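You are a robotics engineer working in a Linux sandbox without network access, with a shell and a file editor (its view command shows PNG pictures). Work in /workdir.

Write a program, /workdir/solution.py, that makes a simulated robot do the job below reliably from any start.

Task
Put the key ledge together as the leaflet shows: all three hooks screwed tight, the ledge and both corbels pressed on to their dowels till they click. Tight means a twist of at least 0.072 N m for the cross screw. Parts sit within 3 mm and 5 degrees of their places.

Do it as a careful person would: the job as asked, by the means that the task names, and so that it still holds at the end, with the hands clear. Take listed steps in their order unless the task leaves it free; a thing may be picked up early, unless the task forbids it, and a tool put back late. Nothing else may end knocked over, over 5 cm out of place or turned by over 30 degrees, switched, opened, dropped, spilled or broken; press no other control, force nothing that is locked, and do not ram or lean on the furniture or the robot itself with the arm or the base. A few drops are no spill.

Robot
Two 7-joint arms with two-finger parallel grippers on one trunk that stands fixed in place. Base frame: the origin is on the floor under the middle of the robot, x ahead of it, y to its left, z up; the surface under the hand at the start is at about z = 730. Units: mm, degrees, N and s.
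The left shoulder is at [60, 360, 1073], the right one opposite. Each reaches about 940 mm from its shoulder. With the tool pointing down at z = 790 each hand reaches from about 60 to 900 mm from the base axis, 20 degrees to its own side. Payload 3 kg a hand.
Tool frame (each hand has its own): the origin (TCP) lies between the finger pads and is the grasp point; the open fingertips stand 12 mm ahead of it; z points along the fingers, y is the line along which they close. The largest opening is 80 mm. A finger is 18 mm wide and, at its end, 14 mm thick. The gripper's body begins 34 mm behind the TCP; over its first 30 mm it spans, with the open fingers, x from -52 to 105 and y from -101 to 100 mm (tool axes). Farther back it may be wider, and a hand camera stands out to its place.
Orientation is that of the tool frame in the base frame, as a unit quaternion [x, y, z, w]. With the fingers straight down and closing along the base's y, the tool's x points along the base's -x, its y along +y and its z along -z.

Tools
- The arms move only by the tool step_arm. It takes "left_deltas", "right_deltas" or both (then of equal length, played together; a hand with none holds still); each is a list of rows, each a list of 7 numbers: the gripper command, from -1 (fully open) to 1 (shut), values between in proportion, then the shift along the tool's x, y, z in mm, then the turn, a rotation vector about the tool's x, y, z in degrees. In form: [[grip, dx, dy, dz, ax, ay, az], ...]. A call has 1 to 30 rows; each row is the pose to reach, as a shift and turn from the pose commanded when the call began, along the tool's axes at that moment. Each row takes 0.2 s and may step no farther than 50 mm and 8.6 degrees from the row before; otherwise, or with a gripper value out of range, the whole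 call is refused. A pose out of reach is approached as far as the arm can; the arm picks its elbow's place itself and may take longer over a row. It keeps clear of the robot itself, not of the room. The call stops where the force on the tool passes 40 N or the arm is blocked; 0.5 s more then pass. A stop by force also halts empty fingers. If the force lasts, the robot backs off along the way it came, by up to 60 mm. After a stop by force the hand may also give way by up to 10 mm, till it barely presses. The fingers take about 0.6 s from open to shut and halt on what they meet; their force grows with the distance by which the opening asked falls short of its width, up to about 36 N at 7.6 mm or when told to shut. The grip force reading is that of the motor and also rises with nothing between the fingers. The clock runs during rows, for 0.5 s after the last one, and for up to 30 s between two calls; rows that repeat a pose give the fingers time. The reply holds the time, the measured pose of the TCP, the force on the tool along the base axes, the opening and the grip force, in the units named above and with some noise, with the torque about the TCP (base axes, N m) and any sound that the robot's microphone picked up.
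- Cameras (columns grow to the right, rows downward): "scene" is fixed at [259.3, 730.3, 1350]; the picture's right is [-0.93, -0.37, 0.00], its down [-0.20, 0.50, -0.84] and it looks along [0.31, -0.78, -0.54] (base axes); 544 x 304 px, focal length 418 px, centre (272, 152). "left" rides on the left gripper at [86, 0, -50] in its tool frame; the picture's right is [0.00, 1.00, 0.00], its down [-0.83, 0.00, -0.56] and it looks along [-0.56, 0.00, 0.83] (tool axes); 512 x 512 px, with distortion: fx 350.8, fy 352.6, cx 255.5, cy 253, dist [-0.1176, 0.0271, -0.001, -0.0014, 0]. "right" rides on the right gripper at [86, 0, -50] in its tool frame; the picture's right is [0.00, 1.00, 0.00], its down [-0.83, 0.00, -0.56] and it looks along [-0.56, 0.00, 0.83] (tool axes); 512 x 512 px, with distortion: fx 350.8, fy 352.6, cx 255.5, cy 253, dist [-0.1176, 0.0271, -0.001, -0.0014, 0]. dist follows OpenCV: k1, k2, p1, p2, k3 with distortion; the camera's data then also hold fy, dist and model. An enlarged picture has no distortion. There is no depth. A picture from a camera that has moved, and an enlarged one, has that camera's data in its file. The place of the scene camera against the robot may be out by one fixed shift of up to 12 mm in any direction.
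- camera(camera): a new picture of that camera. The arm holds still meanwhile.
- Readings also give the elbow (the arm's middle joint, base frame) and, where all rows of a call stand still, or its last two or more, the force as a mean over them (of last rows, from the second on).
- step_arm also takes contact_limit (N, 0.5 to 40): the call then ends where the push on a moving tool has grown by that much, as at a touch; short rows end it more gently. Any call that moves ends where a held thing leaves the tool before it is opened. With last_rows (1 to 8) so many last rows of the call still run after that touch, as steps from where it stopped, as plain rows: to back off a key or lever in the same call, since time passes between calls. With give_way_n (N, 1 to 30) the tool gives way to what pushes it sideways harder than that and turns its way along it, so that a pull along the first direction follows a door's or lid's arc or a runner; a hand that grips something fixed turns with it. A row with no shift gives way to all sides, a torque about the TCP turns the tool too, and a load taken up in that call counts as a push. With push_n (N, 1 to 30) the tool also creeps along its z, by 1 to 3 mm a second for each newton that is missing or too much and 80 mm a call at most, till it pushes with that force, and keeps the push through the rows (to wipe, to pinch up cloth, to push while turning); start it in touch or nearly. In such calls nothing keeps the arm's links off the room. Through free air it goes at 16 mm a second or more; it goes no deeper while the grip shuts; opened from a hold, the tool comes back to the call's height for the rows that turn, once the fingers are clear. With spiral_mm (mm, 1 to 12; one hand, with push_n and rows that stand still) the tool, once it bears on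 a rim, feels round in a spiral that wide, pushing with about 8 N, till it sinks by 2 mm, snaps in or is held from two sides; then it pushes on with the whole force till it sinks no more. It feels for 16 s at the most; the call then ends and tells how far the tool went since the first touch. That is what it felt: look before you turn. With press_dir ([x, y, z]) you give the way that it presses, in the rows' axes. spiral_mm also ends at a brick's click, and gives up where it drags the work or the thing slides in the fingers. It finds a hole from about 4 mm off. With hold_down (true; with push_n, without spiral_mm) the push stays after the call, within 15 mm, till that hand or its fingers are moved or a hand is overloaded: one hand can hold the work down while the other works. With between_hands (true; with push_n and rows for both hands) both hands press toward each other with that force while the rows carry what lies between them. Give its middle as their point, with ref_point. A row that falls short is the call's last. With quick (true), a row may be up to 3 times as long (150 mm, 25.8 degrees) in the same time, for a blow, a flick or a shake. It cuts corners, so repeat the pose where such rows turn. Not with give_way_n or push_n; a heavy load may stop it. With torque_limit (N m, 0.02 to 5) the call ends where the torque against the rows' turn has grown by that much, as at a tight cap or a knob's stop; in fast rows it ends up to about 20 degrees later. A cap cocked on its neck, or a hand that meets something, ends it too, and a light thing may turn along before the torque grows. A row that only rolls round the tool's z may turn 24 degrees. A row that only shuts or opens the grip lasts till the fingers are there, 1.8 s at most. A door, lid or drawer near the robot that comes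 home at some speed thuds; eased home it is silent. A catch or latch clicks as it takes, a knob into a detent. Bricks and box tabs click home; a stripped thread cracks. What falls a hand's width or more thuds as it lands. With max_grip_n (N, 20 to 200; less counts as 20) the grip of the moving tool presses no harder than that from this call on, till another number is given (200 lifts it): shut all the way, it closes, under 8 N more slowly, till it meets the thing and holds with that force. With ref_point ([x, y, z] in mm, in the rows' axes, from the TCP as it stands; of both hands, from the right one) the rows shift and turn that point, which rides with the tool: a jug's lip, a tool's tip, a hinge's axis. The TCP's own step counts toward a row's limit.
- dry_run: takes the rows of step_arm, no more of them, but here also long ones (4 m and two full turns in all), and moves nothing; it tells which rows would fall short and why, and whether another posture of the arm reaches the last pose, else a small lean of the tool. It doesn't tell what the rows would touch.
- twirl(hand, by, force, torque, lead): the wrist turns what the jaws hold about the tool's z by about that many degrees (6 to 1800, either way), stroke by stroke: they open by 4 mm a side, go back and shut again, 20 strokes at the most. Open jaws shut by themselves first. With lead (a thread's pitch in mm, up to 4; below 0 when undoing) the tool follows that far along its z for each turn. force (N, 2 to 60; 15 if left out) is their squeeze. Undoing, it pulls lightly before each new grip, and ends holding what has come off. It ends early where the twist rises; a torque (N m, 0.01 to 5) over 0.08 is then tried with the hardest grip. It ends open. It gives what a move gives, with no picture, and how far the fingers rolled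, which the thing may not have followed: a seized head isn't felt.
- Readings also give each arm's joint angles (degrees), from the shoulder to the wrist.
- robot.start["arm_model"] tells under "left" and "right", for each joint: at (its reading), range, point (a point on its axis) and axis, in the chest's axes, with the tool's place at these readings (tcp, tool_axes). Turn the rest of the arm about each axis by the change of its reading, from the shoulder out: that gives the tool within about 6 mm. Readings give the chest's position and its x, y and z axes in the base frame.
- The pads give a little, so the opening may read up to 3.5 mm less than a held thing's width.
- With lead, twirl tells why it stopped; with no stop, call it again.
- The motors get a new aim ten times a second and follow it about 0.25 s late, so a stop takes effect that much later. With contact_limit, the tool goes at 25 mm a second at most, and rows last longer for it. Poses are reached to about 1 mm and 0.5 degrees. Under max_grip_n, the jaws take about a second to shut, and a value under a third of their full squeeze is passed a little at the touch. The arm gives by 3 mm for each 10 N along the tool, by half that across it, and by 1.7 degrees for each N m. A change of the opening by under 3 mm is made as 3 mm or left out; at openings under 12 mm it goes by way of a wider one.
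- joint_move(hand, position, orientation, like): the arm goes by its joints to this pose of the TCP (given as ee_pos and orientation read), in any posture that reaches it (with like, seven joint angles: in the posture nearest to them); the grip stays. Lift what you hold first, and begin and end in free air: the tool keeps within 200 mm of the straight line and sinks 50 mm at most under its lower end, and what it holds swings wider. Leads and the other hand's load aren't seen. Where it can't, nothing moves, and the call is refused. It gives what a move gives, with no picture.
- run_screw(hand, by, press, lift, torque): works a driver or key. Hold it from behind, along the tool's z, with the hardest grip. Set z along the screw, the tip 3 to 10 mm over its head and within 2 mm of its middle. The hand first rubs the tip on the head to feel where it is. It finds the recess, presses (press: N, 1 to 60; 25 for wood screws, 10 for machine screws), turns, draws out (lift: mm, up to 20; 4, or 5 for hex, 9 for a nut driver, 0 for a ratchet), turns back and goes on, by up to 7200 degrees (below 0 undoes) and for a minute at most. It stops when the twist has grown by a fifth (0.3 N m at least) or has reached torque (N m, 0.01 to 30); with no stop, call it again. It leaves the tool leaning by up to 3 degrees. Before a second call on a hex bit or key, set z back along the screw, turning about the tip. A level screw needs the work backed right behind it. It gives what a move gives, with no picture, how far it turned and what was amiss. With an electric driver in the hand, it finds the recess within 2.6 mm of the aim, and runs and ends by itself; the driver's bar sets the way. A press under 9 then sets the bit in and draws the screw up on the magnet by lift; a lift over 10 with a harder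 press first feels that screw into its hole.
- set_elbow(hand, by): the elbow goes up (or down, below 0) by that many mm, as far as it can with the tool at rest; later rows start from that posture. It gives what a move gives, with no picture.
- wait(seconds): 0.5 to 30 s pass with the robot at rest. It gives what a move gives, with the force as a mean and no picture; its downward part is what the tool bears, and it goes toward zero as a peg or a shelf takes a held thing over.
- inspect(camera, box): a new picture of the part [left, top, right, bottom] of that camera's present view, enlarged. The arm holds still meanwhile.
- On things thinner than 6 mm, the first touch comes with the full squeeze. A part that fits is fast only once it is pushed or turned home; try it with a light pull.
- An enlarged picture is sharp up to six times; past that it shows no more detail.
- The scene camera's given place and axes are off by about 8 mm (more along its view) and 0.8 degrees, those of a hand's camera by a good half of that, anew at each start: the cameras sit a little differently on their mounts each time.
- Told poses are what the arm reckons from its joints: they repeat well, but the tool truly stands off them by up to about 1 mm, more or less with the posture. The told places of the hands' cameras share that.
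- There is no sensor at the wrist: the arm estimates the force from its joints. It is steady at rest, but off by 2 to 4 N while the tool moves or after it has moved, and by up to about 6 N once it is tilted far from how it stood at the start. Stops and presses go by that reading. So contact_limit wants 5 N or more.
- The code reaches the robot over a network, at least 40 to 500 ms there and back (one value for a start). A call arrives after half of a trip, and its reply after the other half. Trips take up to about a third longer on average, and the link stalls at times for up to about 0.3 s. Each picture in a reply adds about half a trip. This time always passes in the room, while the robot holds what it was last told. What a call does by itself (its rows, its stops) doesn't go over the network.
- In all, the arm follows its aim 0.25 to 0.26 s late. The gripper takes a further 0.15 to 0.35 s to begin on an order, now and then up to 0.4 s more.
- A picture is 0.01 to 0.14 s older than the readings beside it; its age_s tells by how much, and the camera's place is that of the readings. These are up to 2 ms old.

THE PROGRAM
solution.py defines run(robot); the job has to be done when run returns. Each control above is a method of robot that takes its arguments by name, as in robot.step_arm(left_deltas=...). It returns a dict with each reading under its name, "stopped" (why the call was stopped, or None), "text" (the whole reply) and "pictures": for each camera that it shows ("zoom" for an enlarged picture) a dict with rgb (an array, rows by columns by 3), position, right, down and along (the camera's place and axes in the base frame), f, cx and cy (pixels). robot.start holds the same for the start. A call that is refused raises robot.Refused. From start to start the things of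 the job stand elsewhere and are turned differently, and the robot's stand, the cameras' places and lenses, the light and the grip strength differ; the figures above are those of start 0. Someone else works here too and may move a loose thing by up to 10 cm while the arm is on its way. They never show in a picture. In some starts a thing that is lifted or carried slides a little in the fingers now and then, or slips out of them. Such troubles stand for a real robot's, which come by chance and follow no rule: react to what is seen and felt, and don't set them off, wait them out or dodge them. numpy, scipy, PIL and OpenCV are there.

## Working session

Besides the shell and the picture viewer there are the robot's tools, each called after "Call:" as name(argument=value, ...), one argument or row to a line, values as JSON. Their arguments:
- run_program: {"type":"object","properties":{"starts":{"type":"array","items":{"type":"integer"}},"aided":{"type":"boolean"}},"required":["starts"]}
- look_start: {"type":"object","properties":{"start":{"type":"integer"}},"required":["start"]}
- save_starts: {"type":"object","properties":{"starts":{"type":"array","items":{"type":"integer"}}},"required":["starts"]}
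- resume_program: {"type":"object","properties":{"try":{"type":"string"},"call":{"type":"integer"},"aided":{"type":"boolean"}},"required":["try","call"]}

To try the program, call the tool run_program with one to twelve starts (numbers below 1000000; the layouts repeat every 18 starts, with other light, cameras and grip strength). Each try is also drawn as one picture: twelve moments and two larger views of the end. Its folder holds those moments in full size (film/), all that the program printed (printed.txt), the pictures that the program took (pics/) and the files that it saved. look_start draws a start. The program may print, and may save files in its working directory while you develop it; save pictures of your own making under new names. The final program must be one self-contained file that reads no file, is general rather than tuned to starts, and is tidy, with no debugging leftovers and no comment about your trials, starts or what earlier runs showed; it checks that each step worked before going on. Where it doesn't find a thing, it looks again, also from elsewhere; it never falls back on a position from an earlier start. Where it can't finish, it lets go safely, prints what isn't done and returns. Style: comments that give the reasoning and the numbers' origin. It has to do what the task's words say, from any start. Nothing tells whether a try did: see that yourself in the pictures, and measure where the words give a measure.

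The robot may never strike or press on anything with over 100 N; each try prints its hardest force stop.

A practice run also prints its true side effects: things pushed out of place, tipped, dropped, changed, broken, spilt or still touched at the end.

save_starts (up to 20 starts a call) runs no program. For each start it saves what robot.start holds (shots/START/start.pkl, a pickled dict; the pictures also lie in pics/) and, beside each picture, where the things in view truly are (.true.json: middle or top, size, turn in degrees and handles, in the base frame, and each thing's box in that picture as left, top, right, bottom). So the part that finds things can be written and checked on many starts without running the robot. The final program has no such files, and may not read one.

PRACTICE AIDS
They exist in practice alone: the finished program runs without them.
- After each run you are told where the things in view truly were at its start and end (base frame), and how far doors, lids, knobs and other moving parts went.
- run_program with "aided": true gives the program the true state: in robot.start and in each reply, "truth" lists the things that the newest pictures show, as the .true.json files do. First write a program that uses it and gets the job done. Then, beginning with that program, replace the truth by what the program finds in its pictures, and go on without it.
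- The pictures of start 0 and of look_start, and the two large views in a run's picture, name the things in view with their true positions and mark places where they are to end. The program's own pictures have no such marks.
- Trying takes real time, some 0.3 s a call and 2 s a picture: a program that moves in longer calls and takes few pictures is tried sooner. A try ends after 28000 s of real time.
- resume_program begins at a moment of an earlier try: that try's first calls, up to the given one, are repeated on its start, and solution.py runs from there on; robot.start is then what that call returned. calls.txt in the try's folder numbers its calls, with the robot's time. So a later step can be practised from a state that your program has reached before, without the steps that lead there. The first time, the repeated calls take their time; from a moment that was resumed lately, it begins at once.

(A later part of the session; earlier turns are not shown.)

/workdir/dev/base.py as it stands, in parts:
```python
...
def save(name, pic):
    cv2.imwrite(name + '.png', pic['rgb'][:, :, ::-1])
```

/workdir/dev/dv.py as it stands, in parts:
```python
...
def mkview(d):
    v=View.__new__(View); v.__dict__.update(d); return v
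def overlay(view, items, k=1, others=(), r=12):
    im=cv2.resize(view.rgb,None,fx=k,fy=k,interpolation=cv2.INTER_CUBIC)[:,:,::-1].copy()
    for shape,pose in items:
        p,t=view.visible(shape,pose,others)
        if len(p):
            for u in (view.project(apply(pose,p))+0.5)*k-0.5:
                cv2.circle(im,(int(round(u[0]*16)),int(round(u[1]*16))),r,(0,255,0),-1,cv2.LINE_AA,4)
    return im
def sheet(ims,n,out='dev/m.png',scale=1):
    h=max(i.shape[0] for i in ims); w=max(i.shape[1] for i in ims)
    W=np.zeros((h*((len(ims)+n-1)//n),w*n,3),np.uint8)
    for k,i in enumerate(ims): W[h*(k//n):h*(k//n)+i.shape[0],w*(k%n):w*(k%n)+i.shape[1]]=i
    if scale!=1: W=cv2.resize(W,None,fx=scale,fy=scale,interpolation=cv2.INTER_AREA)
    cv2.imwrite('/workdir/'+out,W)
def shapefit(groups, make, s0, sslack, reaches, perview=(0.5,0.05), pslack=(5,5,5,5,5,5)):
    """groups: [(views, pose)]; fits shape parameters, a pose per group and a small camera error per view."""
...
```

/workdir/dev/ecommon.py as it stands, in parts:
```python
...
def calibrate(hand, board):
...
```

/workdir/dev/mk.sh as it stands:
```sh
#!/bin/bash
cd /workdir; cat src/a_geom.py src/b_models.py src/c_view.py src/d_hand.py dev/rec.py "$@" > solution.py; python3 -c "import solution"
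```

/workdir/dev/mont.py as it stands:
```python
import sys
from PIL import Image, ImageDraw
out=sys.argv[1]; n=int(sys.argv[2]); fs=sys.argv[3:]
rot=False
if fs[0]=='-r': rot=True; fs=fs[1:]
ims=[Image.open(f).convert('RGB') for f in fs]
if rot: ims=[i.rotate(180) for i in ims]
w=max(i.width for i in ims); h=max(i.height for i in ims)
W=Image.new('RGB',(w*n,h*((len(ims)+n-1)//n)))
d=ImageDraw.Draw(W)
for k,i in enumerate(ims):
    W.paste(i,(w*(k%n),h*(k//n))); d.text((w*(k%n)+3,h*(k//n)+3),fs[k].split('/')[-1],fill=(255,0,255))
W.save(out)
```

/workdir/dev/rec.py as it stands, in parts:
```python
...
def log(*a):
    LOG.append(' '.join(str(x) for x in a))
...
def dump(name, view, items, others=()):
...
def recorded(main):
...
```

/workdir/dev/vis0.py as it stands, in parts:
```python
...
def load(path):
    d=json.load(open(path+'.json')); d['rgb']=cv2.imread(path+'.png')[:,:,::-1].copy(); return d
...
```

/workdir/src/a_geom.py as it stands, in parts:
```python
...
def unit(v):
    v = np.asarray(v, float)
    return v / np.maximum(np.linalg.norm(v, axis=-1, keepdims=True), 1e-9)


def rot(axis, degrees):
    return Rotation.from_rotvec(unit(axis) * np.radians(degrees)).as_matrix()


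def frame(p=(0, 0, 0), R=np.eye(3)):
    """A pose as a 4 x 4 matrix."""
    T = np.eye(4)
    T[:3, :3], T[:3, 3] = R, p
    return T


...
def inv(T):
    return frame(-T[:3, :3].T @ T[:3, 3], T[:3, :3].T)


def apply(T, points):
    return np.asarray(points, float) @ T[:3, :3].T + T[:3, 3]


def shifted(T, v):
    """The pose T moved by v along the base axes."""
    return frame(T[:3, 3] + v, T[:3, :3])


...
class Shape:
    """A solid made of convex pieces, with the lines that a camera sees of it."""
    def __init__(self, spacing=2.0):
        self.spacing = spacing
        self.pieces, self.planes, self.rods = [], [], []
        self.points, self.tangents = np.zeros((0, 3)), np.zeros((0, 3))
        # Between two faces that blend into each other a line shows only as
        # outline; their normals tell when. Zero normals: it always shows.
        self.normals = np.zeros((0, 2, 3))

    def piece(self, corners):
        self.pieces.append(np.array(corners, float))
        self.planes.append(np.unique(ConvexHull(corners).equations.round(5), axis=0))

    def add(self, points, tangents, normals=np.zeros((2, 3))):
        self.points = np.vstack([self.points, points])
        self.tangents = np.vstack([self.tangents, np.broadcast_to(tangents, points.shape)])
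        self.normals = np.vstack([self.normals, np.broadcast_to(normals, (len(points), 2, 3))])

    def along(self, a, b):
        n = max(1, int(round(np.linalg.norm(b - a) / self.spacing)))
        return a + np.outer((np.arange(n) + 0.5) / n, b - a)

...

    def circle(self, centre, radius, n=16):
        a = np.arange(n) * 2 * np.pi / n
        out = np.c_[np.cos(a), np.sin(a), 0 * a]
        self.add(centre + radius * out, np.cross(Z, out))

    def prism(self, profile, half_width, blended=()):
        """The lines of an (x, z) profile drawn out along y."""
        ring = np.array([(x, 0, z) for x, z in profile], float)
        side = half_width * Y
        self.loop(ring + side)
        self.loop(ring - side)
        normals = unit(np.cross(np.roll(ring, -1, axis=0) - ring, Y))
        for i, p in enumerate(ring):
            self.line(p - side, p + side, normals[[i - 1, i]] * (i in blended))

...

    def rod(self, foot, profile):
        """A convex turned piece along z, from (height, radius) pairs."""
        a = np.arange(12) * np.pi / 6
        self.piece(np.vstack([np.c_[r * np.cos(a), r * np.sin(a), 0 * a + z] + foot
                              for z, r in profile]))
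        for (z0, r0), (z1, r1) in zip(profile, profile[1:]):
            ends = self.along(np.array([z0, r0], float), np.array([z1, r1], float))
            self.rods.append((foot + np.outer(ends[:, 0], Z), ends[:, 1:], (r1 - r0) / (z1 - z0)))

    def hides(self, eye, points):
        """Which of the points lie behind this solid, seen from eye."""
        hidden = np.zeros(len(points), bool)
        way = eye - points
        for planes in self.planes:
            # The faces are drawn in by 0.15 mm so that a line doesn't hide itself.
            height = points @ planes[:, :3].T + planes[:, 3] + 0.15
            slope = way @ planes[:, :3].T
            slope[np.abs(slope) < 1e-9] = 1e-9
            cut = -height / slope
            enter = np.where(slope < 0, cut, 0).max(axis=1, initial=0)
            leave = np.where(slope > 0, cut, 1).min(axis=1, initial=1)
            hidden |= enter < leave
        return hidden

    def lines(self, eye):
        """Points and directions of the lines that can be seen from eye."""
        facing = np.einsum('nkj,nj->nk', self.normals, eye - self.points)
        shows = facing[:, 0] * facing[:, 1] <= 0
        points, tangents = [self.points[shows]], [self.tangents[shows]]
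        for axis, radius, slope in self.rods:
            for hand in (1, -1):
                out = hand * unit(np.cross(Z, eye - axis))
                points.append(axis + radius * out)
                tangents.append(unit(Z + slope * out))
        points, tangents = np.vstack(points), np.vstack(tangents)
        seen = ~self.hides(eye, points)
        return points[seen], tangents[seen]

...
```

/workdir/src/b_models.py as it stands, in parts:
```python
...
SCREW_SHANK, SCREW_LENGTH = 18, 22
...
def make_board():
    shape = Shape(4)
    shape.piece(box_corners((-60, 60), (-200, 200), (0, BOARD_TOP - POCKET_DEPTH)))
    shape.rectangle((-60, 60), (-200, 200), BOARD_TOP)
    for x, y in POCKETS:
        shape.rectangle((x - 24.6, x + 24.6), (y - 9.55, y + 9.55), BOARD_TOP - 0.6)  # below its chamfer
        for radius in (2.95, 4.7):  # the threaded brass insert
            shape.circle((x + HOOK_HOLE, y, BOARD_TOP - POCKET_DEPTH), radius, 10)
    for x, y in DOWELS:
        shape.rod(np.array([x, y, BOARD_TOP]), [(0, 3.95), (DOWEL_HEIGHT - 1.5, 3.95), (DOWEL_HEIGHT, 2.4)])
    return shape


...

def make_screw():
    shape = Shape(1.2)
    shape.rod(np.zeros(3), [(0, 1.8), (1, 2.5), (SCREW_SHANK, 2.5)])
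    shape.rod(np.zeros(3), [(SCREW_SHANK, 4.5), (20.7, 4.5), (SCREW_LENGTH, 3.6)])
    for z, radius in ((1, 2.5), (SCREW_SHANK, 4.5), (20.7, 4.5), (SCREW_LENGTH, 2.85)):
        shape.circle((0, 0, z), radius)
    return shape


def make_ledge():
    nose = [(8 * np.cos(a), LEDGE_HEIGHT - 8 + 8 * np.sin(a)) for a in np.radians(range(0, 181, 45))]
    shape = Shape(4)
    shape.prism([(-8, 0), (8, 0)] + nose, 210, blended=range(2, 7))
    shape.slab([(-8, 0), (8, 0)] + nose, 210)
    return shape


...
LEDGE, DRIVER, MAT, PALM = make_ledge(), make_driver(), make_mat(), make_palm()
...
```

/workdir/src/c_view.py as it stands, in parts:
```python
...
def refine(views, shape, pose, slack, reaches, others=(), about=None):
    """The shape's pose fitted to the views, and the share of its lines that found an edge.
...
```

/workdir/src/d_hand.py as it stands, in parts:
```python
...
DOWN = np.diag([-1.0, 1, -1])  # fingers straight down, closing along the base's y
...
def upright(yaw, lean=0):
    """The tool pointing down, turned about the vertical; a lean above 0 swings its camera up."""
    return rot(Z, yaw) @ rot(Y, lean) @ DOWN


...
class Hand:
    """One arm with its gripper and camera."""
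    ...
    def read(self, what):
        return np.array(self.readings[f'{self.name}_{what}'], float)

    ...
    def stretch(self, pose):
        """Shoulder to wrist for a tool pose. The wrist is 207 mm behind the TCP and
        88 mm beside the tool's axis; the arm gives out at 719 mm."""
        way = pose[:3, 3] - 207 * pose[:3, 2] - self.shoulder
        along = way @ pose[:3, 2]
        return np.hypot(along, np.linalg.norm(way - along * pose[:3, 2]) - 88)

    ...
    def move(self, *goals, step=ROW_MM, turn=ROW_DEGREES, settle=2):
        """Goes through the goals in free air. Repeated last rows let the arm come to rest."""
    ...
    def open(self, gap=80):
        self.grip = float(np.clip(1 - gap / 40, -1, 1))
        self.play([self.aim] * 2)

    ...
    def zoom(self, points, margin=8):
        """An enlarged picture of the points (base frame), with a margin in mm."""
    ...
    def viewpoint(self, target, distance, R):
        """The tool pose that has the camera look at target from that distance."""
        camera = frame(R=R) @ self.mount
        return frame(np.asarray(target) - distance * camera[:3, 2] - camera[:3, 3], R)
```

```bash
cd /workdir; d=$(ls -d runs/*/ | tail -1); sed -n '/live from/,$p' ${d}log.txt | cut -c1-560; python3 dev/mont.py dev/m.png 4 -r $(ls $d/d*.jpg | tail -8); python3 -c "
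from PIL import Image
i=Image.open('/workdir/dev/m.png'); i.resize((1400,700),Image.LANCZOS).save('/workdir/dev/m.png')"
```

```text
---- live from here
([([633.0, 61.0, 752.0], -46.0, 0)], [([621.0, 61.0, 774.0], -90.0, 0)], [([645.0, -34.0, 753.0], -90.0, 0)])
REFUSED step_arm row 1 steps farther than a row can; nothing moved
Traceback (most recent call last):
  File "solution.py", line 695, in run
    try: main(rec)
         ~~~~^^^^^
  File "solution.py", line 784, in main
    if 'after' in globals(): after(robot,L,R,board,rel,G)
                             ~~~~~^^^^^^^^^^^^^^^^^^^^^^^
  File "solution.py", line 820, in after
    if 'after2' in globals(): after2(robot,L,R,board,relL,head,st)
                              ~~~~~~^^^^^^^^^^^^^^^^^^^^^^^^^^^^^^
  File "solution.py", line 833, in after2
    reset(768); t0=robot.t
    ~~~~~^^^^^
  File "solution.py", line 830, in reset
    G=frame(np.r_[head[:2]+(-0.5,0),z]-upright(-180)@tip,upright(-180)); L.move(shifted(G,6*Z),turn=20); L.move(G,step=5); L.trim(G)
                                                                         ~~~~~~^^^^^^^^^^^^^^^^^^^^^^^^
  File "solution.py", line 591, in move
    reply = self.play(poses[1:] + poses[-1:] * (settle - 1))
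  File "solution.py", line 570, in play
    reply = self.call('step_arm', **{self.name + '_deltas': self.rows(batch)}, **options)
  File "solution.py", line 514, in call
    reply = getattr(self.robot, control)(**arguments)
  File "solution.py", line 673, in f
    try: r = getattr(s.robot, name)(**kw)
             ~~~~~~~~~~~~~~~~~~~~~~^^^^^^
Refused: row 1 steps farther than a row can; nothing moved
```

View /workdir/dev/m.png

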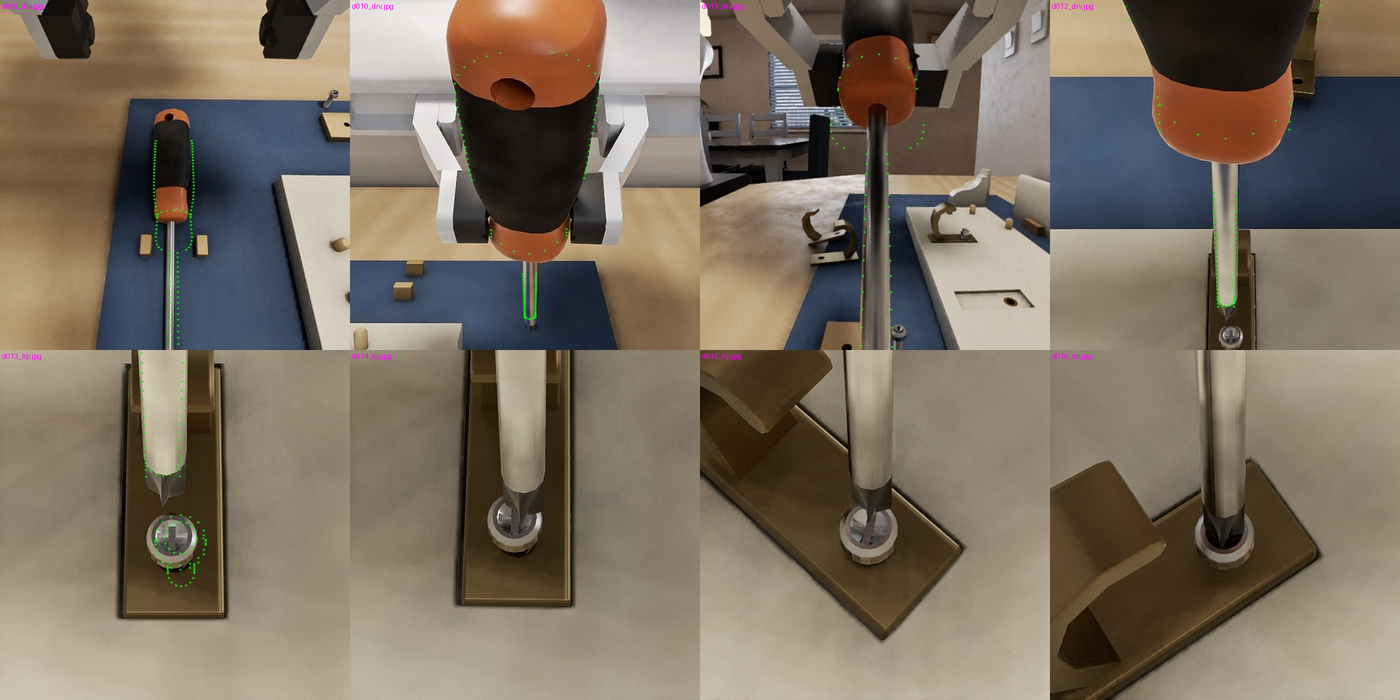

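```bash
cd /workdir; cat > dev/e6.py <<'EOF'
def main(robot):
    rd=dict(robot.start); L,R=Hand(robot,'left',rd),Hand(robot,'right',rd)
    T=robot.truth; get=lambda n:[t for t in T if t['name']==n]
    b0=frame(get('back board')[0]['centre'][:2]+[738])
    L.move(frame((400,430,1030),DOWN))
    board=calibrate(R,b0)
    drv=frame(apply(board,(-2,-290,15)),rot(Y,90)); V=[]
    for z,size,poses in ((-52,60,((0,30,230),(90,30,230),(90,-25,260),(-90,-25,260),(0,-30,280),(180,-20,260))),(92,10,((0,30,170),(90,-25,220),(90,30,170)))):
        for yaw,lean,d in poses:
            c=apply(drv,(0,0,z)); G=R.viewpoint(c,d,upright(yaw,lean))
            if G[2,3]<800 or R.stretch(G)>712: log('skip',yaw,lean,G[2,3]); continue
            R.move(frame([*R.aim[:2,3],max(880,R.aim[2,3])],R.aim[:3,:3]),frame([*G[:2,3],max(880,G[2,3])],G[:3,:3]),G,settle=4)
            V.append(R.zoom(apply(drv,[(0,0,z-size),(0,0,z+size)]),18 if size>20 else 3))
    pickle.dump(([v.__dict__ for v in V],board,drv),open('views.pkl','wb'))
run=recorded(main)
EOF
dev/mk.sh dev/ecommon.py dev/e6.py
```

```text
(no output)
```

Call:
run_program(
  starts=[7],
  aided=true,
)

```text
start 7: the program ran to its end; ended at 71 s after 32 calls; force stops 0; side effects: none; picture: runs/018_start7/film.png
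truly, at the start (base frame, mm): key hook middle [515.0, 109.0, 758.0], turned 163.0 degrees; key hook middle [559.0, 175.0, 758.0], turned -124.0 degrees; key hook middle [684.0, 238.0, 750.0], turned 47.0 degrees; cross screw middle [520.0, -123.0, 749.0], turned 89.0 degrees; ledge middle [765.0, -133.0, 772.0], turned -90.0 degrees; cross screw middle [490.0, -145.0, 749.0], turned 60.0 degrees; corbel middle [785.0, 142.0, 765.0], turned 79.0 degrees; corbel middle [755.0, 204.0, 765.0], turned 128.0 degrees; cross screw middle [476.0, -285.0, 741.0], turned -123.0 degrees; back board middle [645.0, -133.0, 753.0], turned -90.0 degrees; blue work board middle [640.0, -133.0, 741.0], turned -90.0 degrees; cross screwdriver middle [640.0, -423.0, 753.0], turned 0.0 degrees
truly, at the end (base frame, mm): key hook middle [515.0, 109.0, 758.0], turned 163.0 degrees; key hook middle [559.0, 175.0, 758.0], turned -124.0 degrees; key hook middle [684.0, 238.0, 750.0], turned 47.0 degrees; ledge middle [765.0, -133.0, 772.0], turned -90.0 degrees; corbel middle [785.0, 142.0, 765.0], turned 79.0 degrees; corbel middle [755.0, 204.0, 765.0], turned 128.0 degrees; cross screwdriver middle [640.0, -423.0, 753.0], turned 0.0 degrees; back board middle [645.0, -133.0, 753.0], turned -90.0 degrees; blue work board middle [640.0, -133.0, 741.0], turned -90.0 degrees; leaflet middle [919.0, -115.0, 863.0], turned -87.0 degrees
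```

```bash
cd /workdir; d=$(ls -d runs/*/ | tail -1); cat ${d}log.txt | cut -c1-200; cat > dev/f4.py <<EOF
exec(open('/workdir/dev/dv.py').read())
V,board,drv=pickle.load(open('/workdir/$d/views.pkl','rb')); V=[mkview(d) for d in V]
p,s=refine(V,DRIVER,drv,[3,3,1,.01,1,1],[3,2,1.5,1,.7,.5]); print(inv(board)@p,s)
sheet([overlay(v,[(DRIVER,p)])[::-1,::-1] for v in V[:8]],4,scale=.9)
EOF
python3 dev/f4.py
```

```text
right BA [ 0.05 -0.94 -7.92  0.05 -0.   -0.16 -0.26 -0.35  0.77 -0.11] [0.88 0.78 0.88 0.92]
right joint [-0.93  0.02  0.63  0.05  0.21  0.06 -0.    0.12 -0.46  0.01] [0.83 0.88 0.8  0.87 1.   1.   1.   0.   0.   1.  ]
 board [ 644.74 -133.23  738.31] mount [ 90.15  -1.24 -56.04]
  view [ 644.55 -132.9   738.87] [ 0.14 -0.   -0.07] 0.86
  view [ 644.85 -132.98  738.27] [-0.03  0.24 -0.06] 0.9
  view [ 644.57 -133.68  738.66] [ 0.18  0.17 -0.07] 0.9
  view [ 644.9  -133.53  738.1 ] [ 0.12  0.18 -0.09] 0.91
skip 0 30 829.26453832833
[[  -0.01    0.01    1.     -3.59]
 [   0.      1.     -0.01 -290.31]
 [  -1.     -0.     -0.01   14.21]
 [   0.      0.      0.      1.  ]] 0.542319749216301
```

View /workdir/dev/m.png

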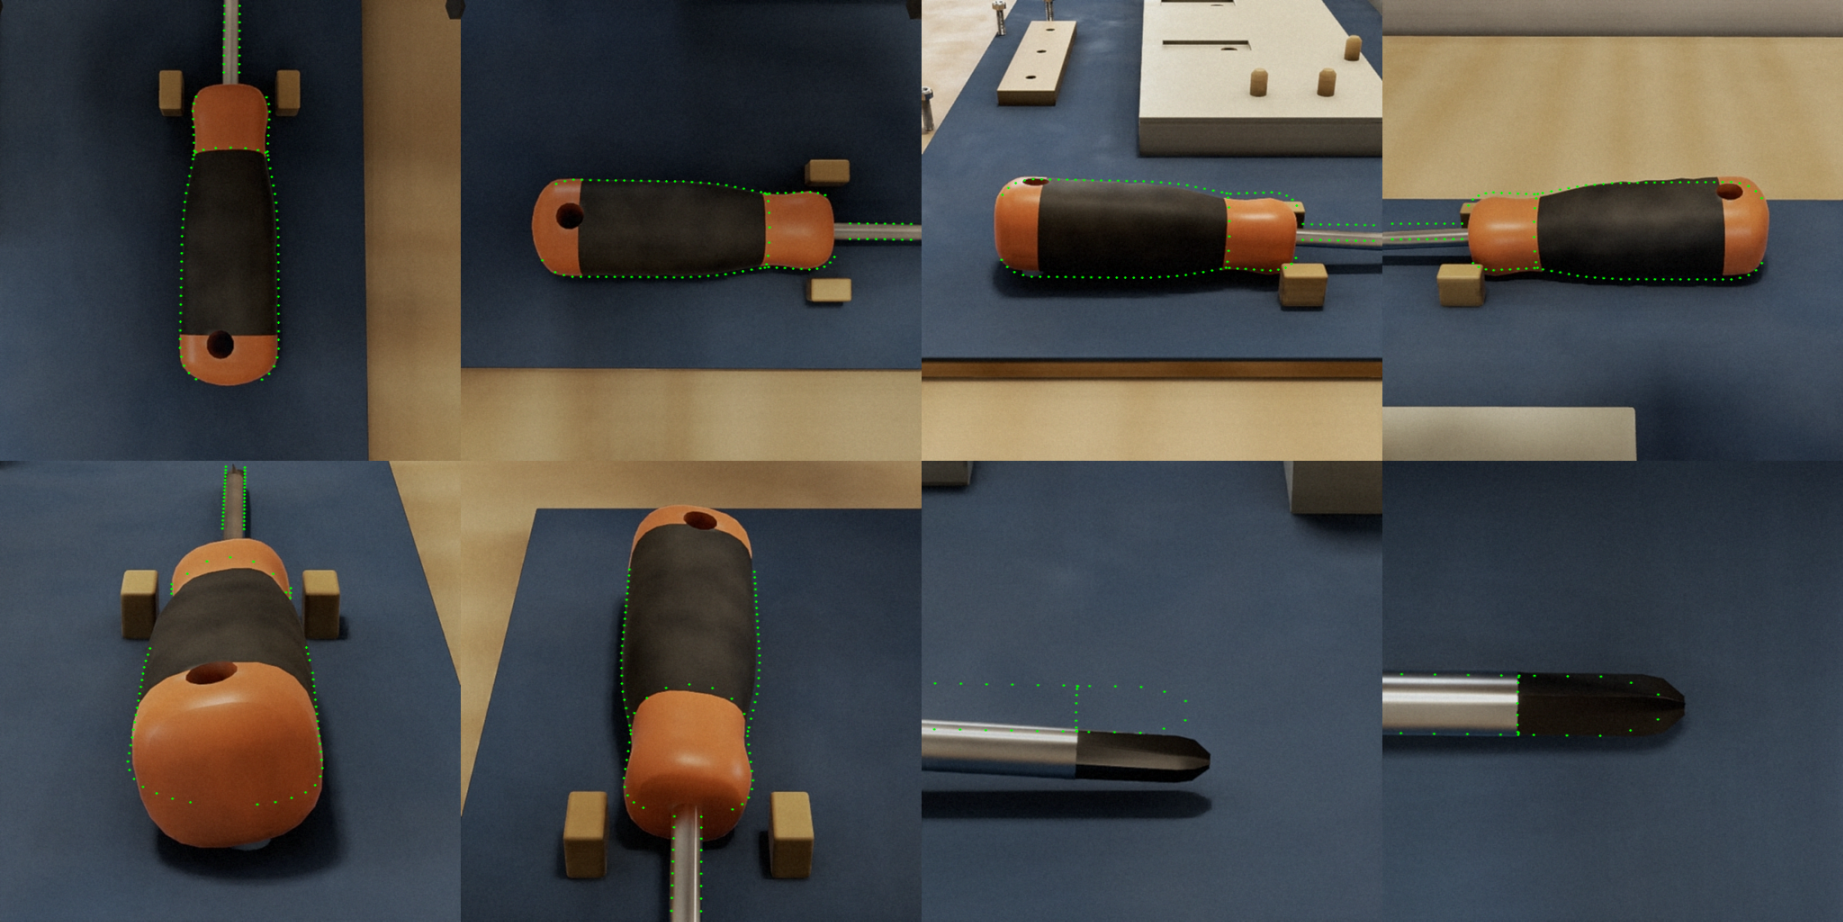

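```bash
cd /workdir; python3 - <<'EOF'
s=open('src/a_geom.py').read()
a=s.index("    def circle("); b=s.index("    def prism(")
s=s[:a]+'''    def circle(self, centre, radius, slopes=None):
        """A circle about z; with the slopes of the faces that meet there, only as outline."""
        a = np.linspace(0, 2 * np.pi, max(10, int(2 * np.pi * radius / self.spacing)), endpoint=False)
        out = np.c_[np.cos(a), np.sin(a), 0 * a]
        normals = np.zeros((2, 3)) if slopes is None else np.stack([out - k * Z for k in slopes], axis=1)
        self.add(centre + radius * out, np.cross(Z, out), normals)

'''+s[b:]
a=s.index("    def rod("); b=s.index("    def hides(")
s=s[:a]+'''    def rod(self, foot, profile, sharp=()):
        """A turned piece along z, from (height, radius) pairs; it has visible rings at those in sharp."""
        a = np.arange(12) * np.pi / 6
        rings = [np.c_[r * np.cos(a), r * np.sin(a), 0 * a + z] + foot for z, r in profile]
        slopes = [1e3] + [(r1 - r0) / (z1 - z0) for (z0, r0), (z1, r1) in zip(profile, profile[1:])] + [-1e3]
        first = 0
        for i, (z, radius) in enumerate(profile):
            self.circle(foot + z * Z, radius, None if i in sharp else slopes[i:i + 2])
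            if i:
                ends = self.along(np.array(profile[i - 1], float), np.array(profile[i], float))
                self.rods = np.vstack([self.rods, np.c_[foot + np.outer(ends[:, 0], Z), ends[:, 1],
                                                        [slopes[i]] * len(ends)]])
            if slopes[i + 1] > slopes[i] or i == len(profile) - 1:  # a convex stretch ends here
                self.piece(np.vstack(rings[first:i + 1]))
                first = i

'''+s[b:]
s=s.replace("self.pieces, self.planes, self.rods = [], [], []","self.pieces, self.planes = [], []\n        self.rods = np.zeros((0, 5))  # of turned faces: a point of the axis, radius, slope")
a=s.index("        for axis, radius, slope in self.rods:"); b=s.index("        points, tangents = np.vstack(points)")
s=s[:a]+'''        # A turned face shows its outline where the line of sight grazes it.
        way, radius, slope = eye - self.rods[:, :3], self.rods[:, 3:4], self.rods[:, 4:]
        toward = unit(way * (1, 1, 0))
        cosine = (radius + slope * way[:, 2:]) / np.maximum(np.hypot(way[:, :1], way[:, 1:2]), 1e-9)
        grazed = np.abs(cosine[:, 0]) < 1
        for side in (1, -1):
            out = cosine * toward + side * np.sqrt(np.maximum(1 - cosine ** 2, 0)) * np.cross(Z, toward)
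            points.append((self.rods[:, :3] + radius * out)[grazed])
            tangents.append(unit(Z + slope * out)[grazed])
'''+s[b:]
open('src/a_geom.py','w').write(s)
s=open('src/b_models.py').read()
s=s.replace("radius, 10)","radius)").replace("2.7, 8)","2.7)")
a=s.index("def make_screw"); b=s.index("def make_ledge")
s=s[:a]+'''def make_screw():
    shape = Shape(1.2)
    shape.rod(np.zeros(3), [(0, 1.8), (1, 2.5), (SCREW_SHANK, 2.5)])
    shape.rod(np.zeros(3), [(SCREW_SHANK, 4.47), (20.8, 4.47), (SCREW_LENGTH, 3.55)], sharp=(0, 1))
    shape.circle((0, 0, SCREW_LENGTH), 2.87)  # the mouth of the recess
    return shape


'''+s[b:]
open('src/b_models.py','w').write(s)
EOF
cat > dev/f4.py <<'EOF'
exec(open('/workdir/dev/dv.py').read())
V,board,drv=pickle.load(open('/workdir/runs/018_start7/views.pkl','rb')); V=[mkview(d) for d in V]
def mk(s):
    shape=Shape(1.5)
    shape.rod(np.zeros(3),[(s[0],5),(s[1],10.5),(-99,s[2]),(-94,s[3]),(s[4],s[5]),(-52,s[6]),(-40,s[7]),(s[8],s[9]),(-17,s[10]),(-7,s[11]),(-2.5,s[12]),(0,8)],sharp=(4,8))
    shape.rod(np.zeros(3),[(0,s[13]),(s[14],s[13]),(s[15],s[16]),(s[17],s[18])],sharp=(0,1))
    return shape
s0=[-105,-103,14.5,16.2,-88,16.4,16.5,15.4,-24,12.6,12.4,13.2,11.8,2.75,86,97.5,2.5,101,.7]
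P=drv@frame((0,0,-1.5))@frame(R=rot(Y,3.3)); P=shifted(P,-2.2*Z)
p,sh=refine(V,mk(s0),P,[3,3,1,.01,1,1],[3,2,1.5,1,.7,.5]); print(sh)
s,P,out,sd=shapefit([(V,p)],mk,s0,[1]*19,[1.5,1,1,.7,.7,.5,.5,.4],perview=(.3,.03),pslack=(2,2,2,1,1,.01))
print(s);print(sd);print(inv(board)@P[0])
sheet([overlay(v,[(mk(s),p)])[::-1,::-1] for v,p in [out[k] for k in (1,2,4,6)]],4,scale=.8)
EOF
python3 dev/f4.py
```

```text
0.6071049840933191
share 0.68 median px 0.62
[-104.01 -102.36   15.18   16.59  -87.53   16.45   16.24   15.35  -24.03   12.35   12.69   13.33   10.75    2.83   86.1    98.24    2.77  100.46    0.78]
[0.1  0.11 0.07 0.05 0.08 0.03 0.03 0.04 0.38 0.06 0.05 0.04 0.16 0.02 0.24 0.27 0.05 0.24 0.12]
[[  -0.06    0.01    1.     -3.43]
 [   0.      1.     -0.01 -290.18]
 [  -1.     -0.     -0.06   11.78]
 [   0.      0.      0.      1.  ]]
```

View /workdir/dev/m.png

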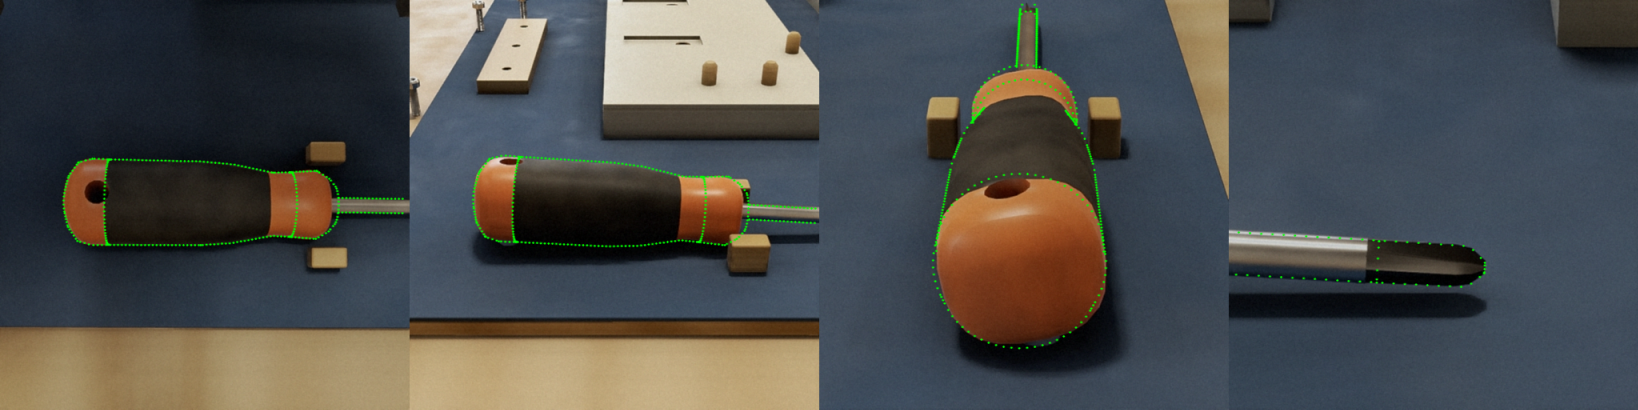

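```bash
cd /workdir; ls; ls src dev runs; wc -l src/*.py dev/*.py; cat src/a_geom.py
```

```text
dev
pics
runs
shots
solution.py
src
start0
dev:
a1.py
a10.py
a11.py
a2.py
a3.py
a4.py
a5.py
a6.py
a7.py
a8.py
a9.py
base.py
dv.py
e1.py
e2.py
e3.py
e4.py
e5.py
e6.py
ecommon.py
f1.py
f2.py
f3.py
f4.py
lst.py
m.png
m2.png
m3.png
mL.png
mR.png
mk.sh
mont.py
mount005_start0L.npy
mount005_start0R.npy
mount005_start4L.npy
mount005_start4R.npy
mountL.npy
mountR.npy
old_geom.py
rec.py
t1.py
t2.py
t3.py
t4.py
tp.py
vis0.py

runs:
002_start1
003_start0
004_start0
005_start0
005_start4
006_start0
007_start0
008_start13
008_start14
009_start0
010_start0
011_start0
012_start0
013_start0
014_start0
015_start0
016_start0
017_start0
018_start7

src:
a_geom.py
b_models.py
c_view.py
d_hand.py
   190 src/a_geom.py
   138 src/b_models.py
   144 src/c_view.py
   185 src/d_hand.py
     8 dev/a1.py
    18 dev/a10.py
    23 dev/a11.py
    42 dev/a2.py
    25 dev/a3.py
    28 dev/a4.py
    17 dev/a5.py
    32 dev/a6.py
    36 dev/a7.py
    17 dev/a8.py
    32 dev/a9.py
    61 dev/base.py
    51 dev/dv.py
    74 dev/e1.py
    33 dev/e2.py
    57 dev/e3.py
    39 dev/e4.py
    50 dev/e5.py
    15 dev/e6.py
    29 dev/ecommon.py
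    65 dev/f1.py
    14 dev/f2.py
    27 dev/f3.py
    13 dev/f4.py
    17 dev/lst.py
    13 dev/mont.py
   309 dev/old_geom.py
    55 dev/rec.py
    19 dev/t1.py
    35 dev/t2.py
    22 dev/t3.py
    18 dev/t4.py
     6 dev/tp.py
    32 dev/vis0.py
  1989 total
import numpy as np
import cv2
from scipy import ndimage
from scipy.spatial import ConvexHull
from scipy.spatial.transform import Rotation


# ------------------------------------------------------------------ geometry

X, Y, Z = np.eye(3)


def unit(v):
    v = np.asarray(v, float)
    return v / np.maximum(np.linalg.norm(v, axis=-1, keepdims=True), 1e-9)


def rot(axis, degrees):
    return Rotation.from_rotvec(unit(axis) * np.radians(degrees)).as_matrix()


def frame(p=(0, 0, 0), R=np.eye(3)):
    """A pose as a 4 x 4 matrix."""
    T = np.eye(4)
    T[:3, :3], T[:3, 3] = R, p
    return T


def nudge(v):
    """A pose from a shift (mm) and a rotation vector (degrees)."""
    return frame(v[:3], cv2.Rodrigues(np.radians(np.array(v[3:6], float)))[0])


def inv(T):
    return frame(-T[:3, :3].T @ T[:3, 3], T[:3, :3].T)


def apply(T, points):
    return np.asarray(points, float) @ T[:3, :3].T + T[:3, 3]


def shifted(T, v):
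    """The pose T moved by v along the base axes."""
    return frame(T[:3, 3] + v, T[:3, :3])


def turn_vector(R):
    return Rotation.from_matrix(R[:3, :3]).as_rotvec(degrees=True)


def turn_between(A, B):
    return np.linalg.norm(turn_vector(A[:3, :3].T @ B[:3, :3]))


def angle(a, b):
    return np.degrees(np.arccos(np.clip(unit(a) @ unit(b), -1, 1)))


def heading(v):
    return np.degrees(np.arctan2(v[1], v[0]))


def wrap(degrees):
    return (degrees + 180) % 360 - 180


def box_corners(x, y, z):
    return np.array([(a, b, c) for a in x for b in y for c in z], float)


class Shape:
    """A solid made of convex pieces, with the lines that a camera sees of it."""

    def __init__(self, spacing=2.0):
        self.spacing = spacing
        self.pieces, self.planes = [], []
        self.rods = np.zeros((0, 5))  # of turned faces: a point of the axis, radius, slope
        self.points, self.tangents = np.zeros((0, 3)), np.zeros((0, 3))
        # Between two faces that blend into each other a line shows only as
        # outline; their normals tell when. Zero normals: it always shows.
        self.normals = np.zeros((0, 2, 3))

    def piece(self, corners):
        self.pieces.append(np.array(corners, float))
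        self.planes.append(np.unique(ConvexHull(corners).equations.round(5), axis=0))

    def add(self, points, tangents, normals=np.zeros((2, 3))):
        self.points = np.vstack([self.points, points])
        self.tangents = np.vstack([self.tangents, np.broadcast_to(tangents, points.shape)])
        self.normals = np.vstack([self.normals, np.broadcast_to(normals, (len(points), 2, 3))])

    def along(self, a, b):
        n = max(1, int(round(np.linalg.norm(b - a) / self.spacing)))
        return a + np.outer((np.arange(n) + 0.5) / n, b - a)

    def line(self, a, b, normals=np.zeros((2, 3))):
        a, b = np.array(a, float), np.array(b, float)
        self.add(self.along(a, b), unit(b - a), normals)

    def loop(self, corners):
        for a, b in zip(corners, np.roll(corners, -1, axis=0)):
            self.line(a, b)

    def rectangle(self, x, y, z):
        self.loop(np.array([(x[0], y[0], z), (x[1], y[0], z), (x[1], y[1], z), (x[0], y[1], z)]))

    def circle(self, centre, radius, slopes=None):
        """A circle about z; with the slopes of the faces that meet there, only as outline."""
        a = np.linspace(0, 2 * np.pi, max(10, int(2 * np.pi * radius / self.spacing)), endpoint=False)
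        out = np.c_[np.cos(a), np.sin(a), 0 * a]
        normals = np.zeros((2, 3)) if slopes is None else np.stack([out - k * Z for k in slopes], axis=1)
        self.add(centre + radius * out, np.cross(Z, out), normals)

    def prism(self, profile, half_width, blended=()):
        """The lines of an (x, z) profile drawn out along y."""
        ring = np.array([(x, 0, z) for x, z in profile], float)
        side = half_width * Y
        self.loop(ring + side)
        self.loop(ring - side)
        normals = unit(np.cross(np.roll(ring, -1, axis=0) - ring, Y))
        for i, p in enumerate(ring):
            self.line(p - side, p + side, normals[[i - 1, i]] * (i in blended))

    def slab(self, profile, half_width):
        self.piece([(x, y, z) for x, z in profile for y in (-half_width, half_width)])

    def block(self, x, y, z):
        self.piece(box_corners(x, y, z))
        for level in z:
            self.rectangle(x, y, level)
        for a in x:
            for b in y:
                self.line((a, b, z[0]), (a, b, z[1]))

    def rod(self, foot, profile, sharp=()):
        """A turned piece along z, from (height, radius) pairs; it has visible rings at those in sharp."""
        a = np.arange(12) * np.pi / 6
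        rings = [np.c_[r * np.cos(a), r * np.sin(a), 0 * a + z] + foot for z, r in profile]
        slopes = [1e3] + [(r1 - r0) / (z1 - z0) for (z0, r0), (z1, r1) in zip(profile, profile[1:])] + [-1e3]
        first = 0
        for i, (z, radius) in enumerate(profile):
            self.circle(foot + z * Z, radius, None if i in sharp else slopes[i:i + 2])
            if i:
                ends = self.along(np.array(profile[i - 1], float), np.array(profile[i], float))
                self.rods = np.vstack([self.rods, np.c_[foot + np.outer(ends[:, 0], Z), ends[:, 1],
                                                        [slopes[i]] * len(ends)]])
            if slopes[i + 1] > slopes[i] or i == len(profile) - 1:  # a convex stretch ends here
                self.piece(np.vstack(rings[first:i + 1]))
                first = i

    def hides(self, eye, points):
        """Which of the points lie behind this solid, seen from eye."""
        hidden = np.zeros(len(points), bool)
        way = eye - points
        for planes in self.planes:
            # The faces are drawn in by 0.15 mm so that a line doesn't hide itself.
            height = points @ planes[:, :3].T + planes[:, 3] + 0.15
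            slope = way @ planes[:, :3].T
            slope[np.abs(slope) < 1e-9] = 1e-9
            cut = -height / slope
            enter = np.where(slope < 0, cut, 0).max(axis=1, initial=0)
            leave = np.where(slope > 0, cut, 1).min(axis=1, initial=1)
            hidden |= enter < leave
        return hidden

    def lines(self, eye):
        """Points and directions of the lines that can be seen from eye."""
        facing = np.einsum('nkj,nj->nk', self.normals, eye - self.points)
        shows = facing[:, 0] * facing[:, 1] <= 0
        points, tangents = [self.points[shows]], [self.tangents[shows]]
        # A turned face shows its outline where the line of sight grazes it.
        way, radius, slope = eye - self.rods[:, :3], self.rods[:, 3:4], self.rods[:, 4:]
        toward = unit(way * (1, 1, 0))
        cosine = (radius + slope * way[:, 2:]) / np.maximum(np.hypot(way[:, :1], way[:, 1:2]), 1e-9)
        grazed = np.abs(cosine[:, 0]) < 1
        for side in (1, -1):
            out = cosine * toward + side * np.sqrt(np.maximum(1 - cosine ** 2, 0)) * np.cross(Z, toward)
            points.append((self.rods[:, :3] + radius * out)[grazed])
            tangents.append(unit(Z + slope * out)[grazed])
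        points, tangents = np.vstack(points), np.vstack(tangents)
        seen = ~self.hides(eye, points)
        return points[seen], tangents[seen]

    def distance(self, points):
        """How far points are from the solid (short of the truth near its corners)."""
        return np.min([(points @ p[:, :3].T + p[:, 3]).max(axis=1) for p in self.planes], axis=0)

    @property
    def corners(self):
        return np.vstack(self.pieces)
```

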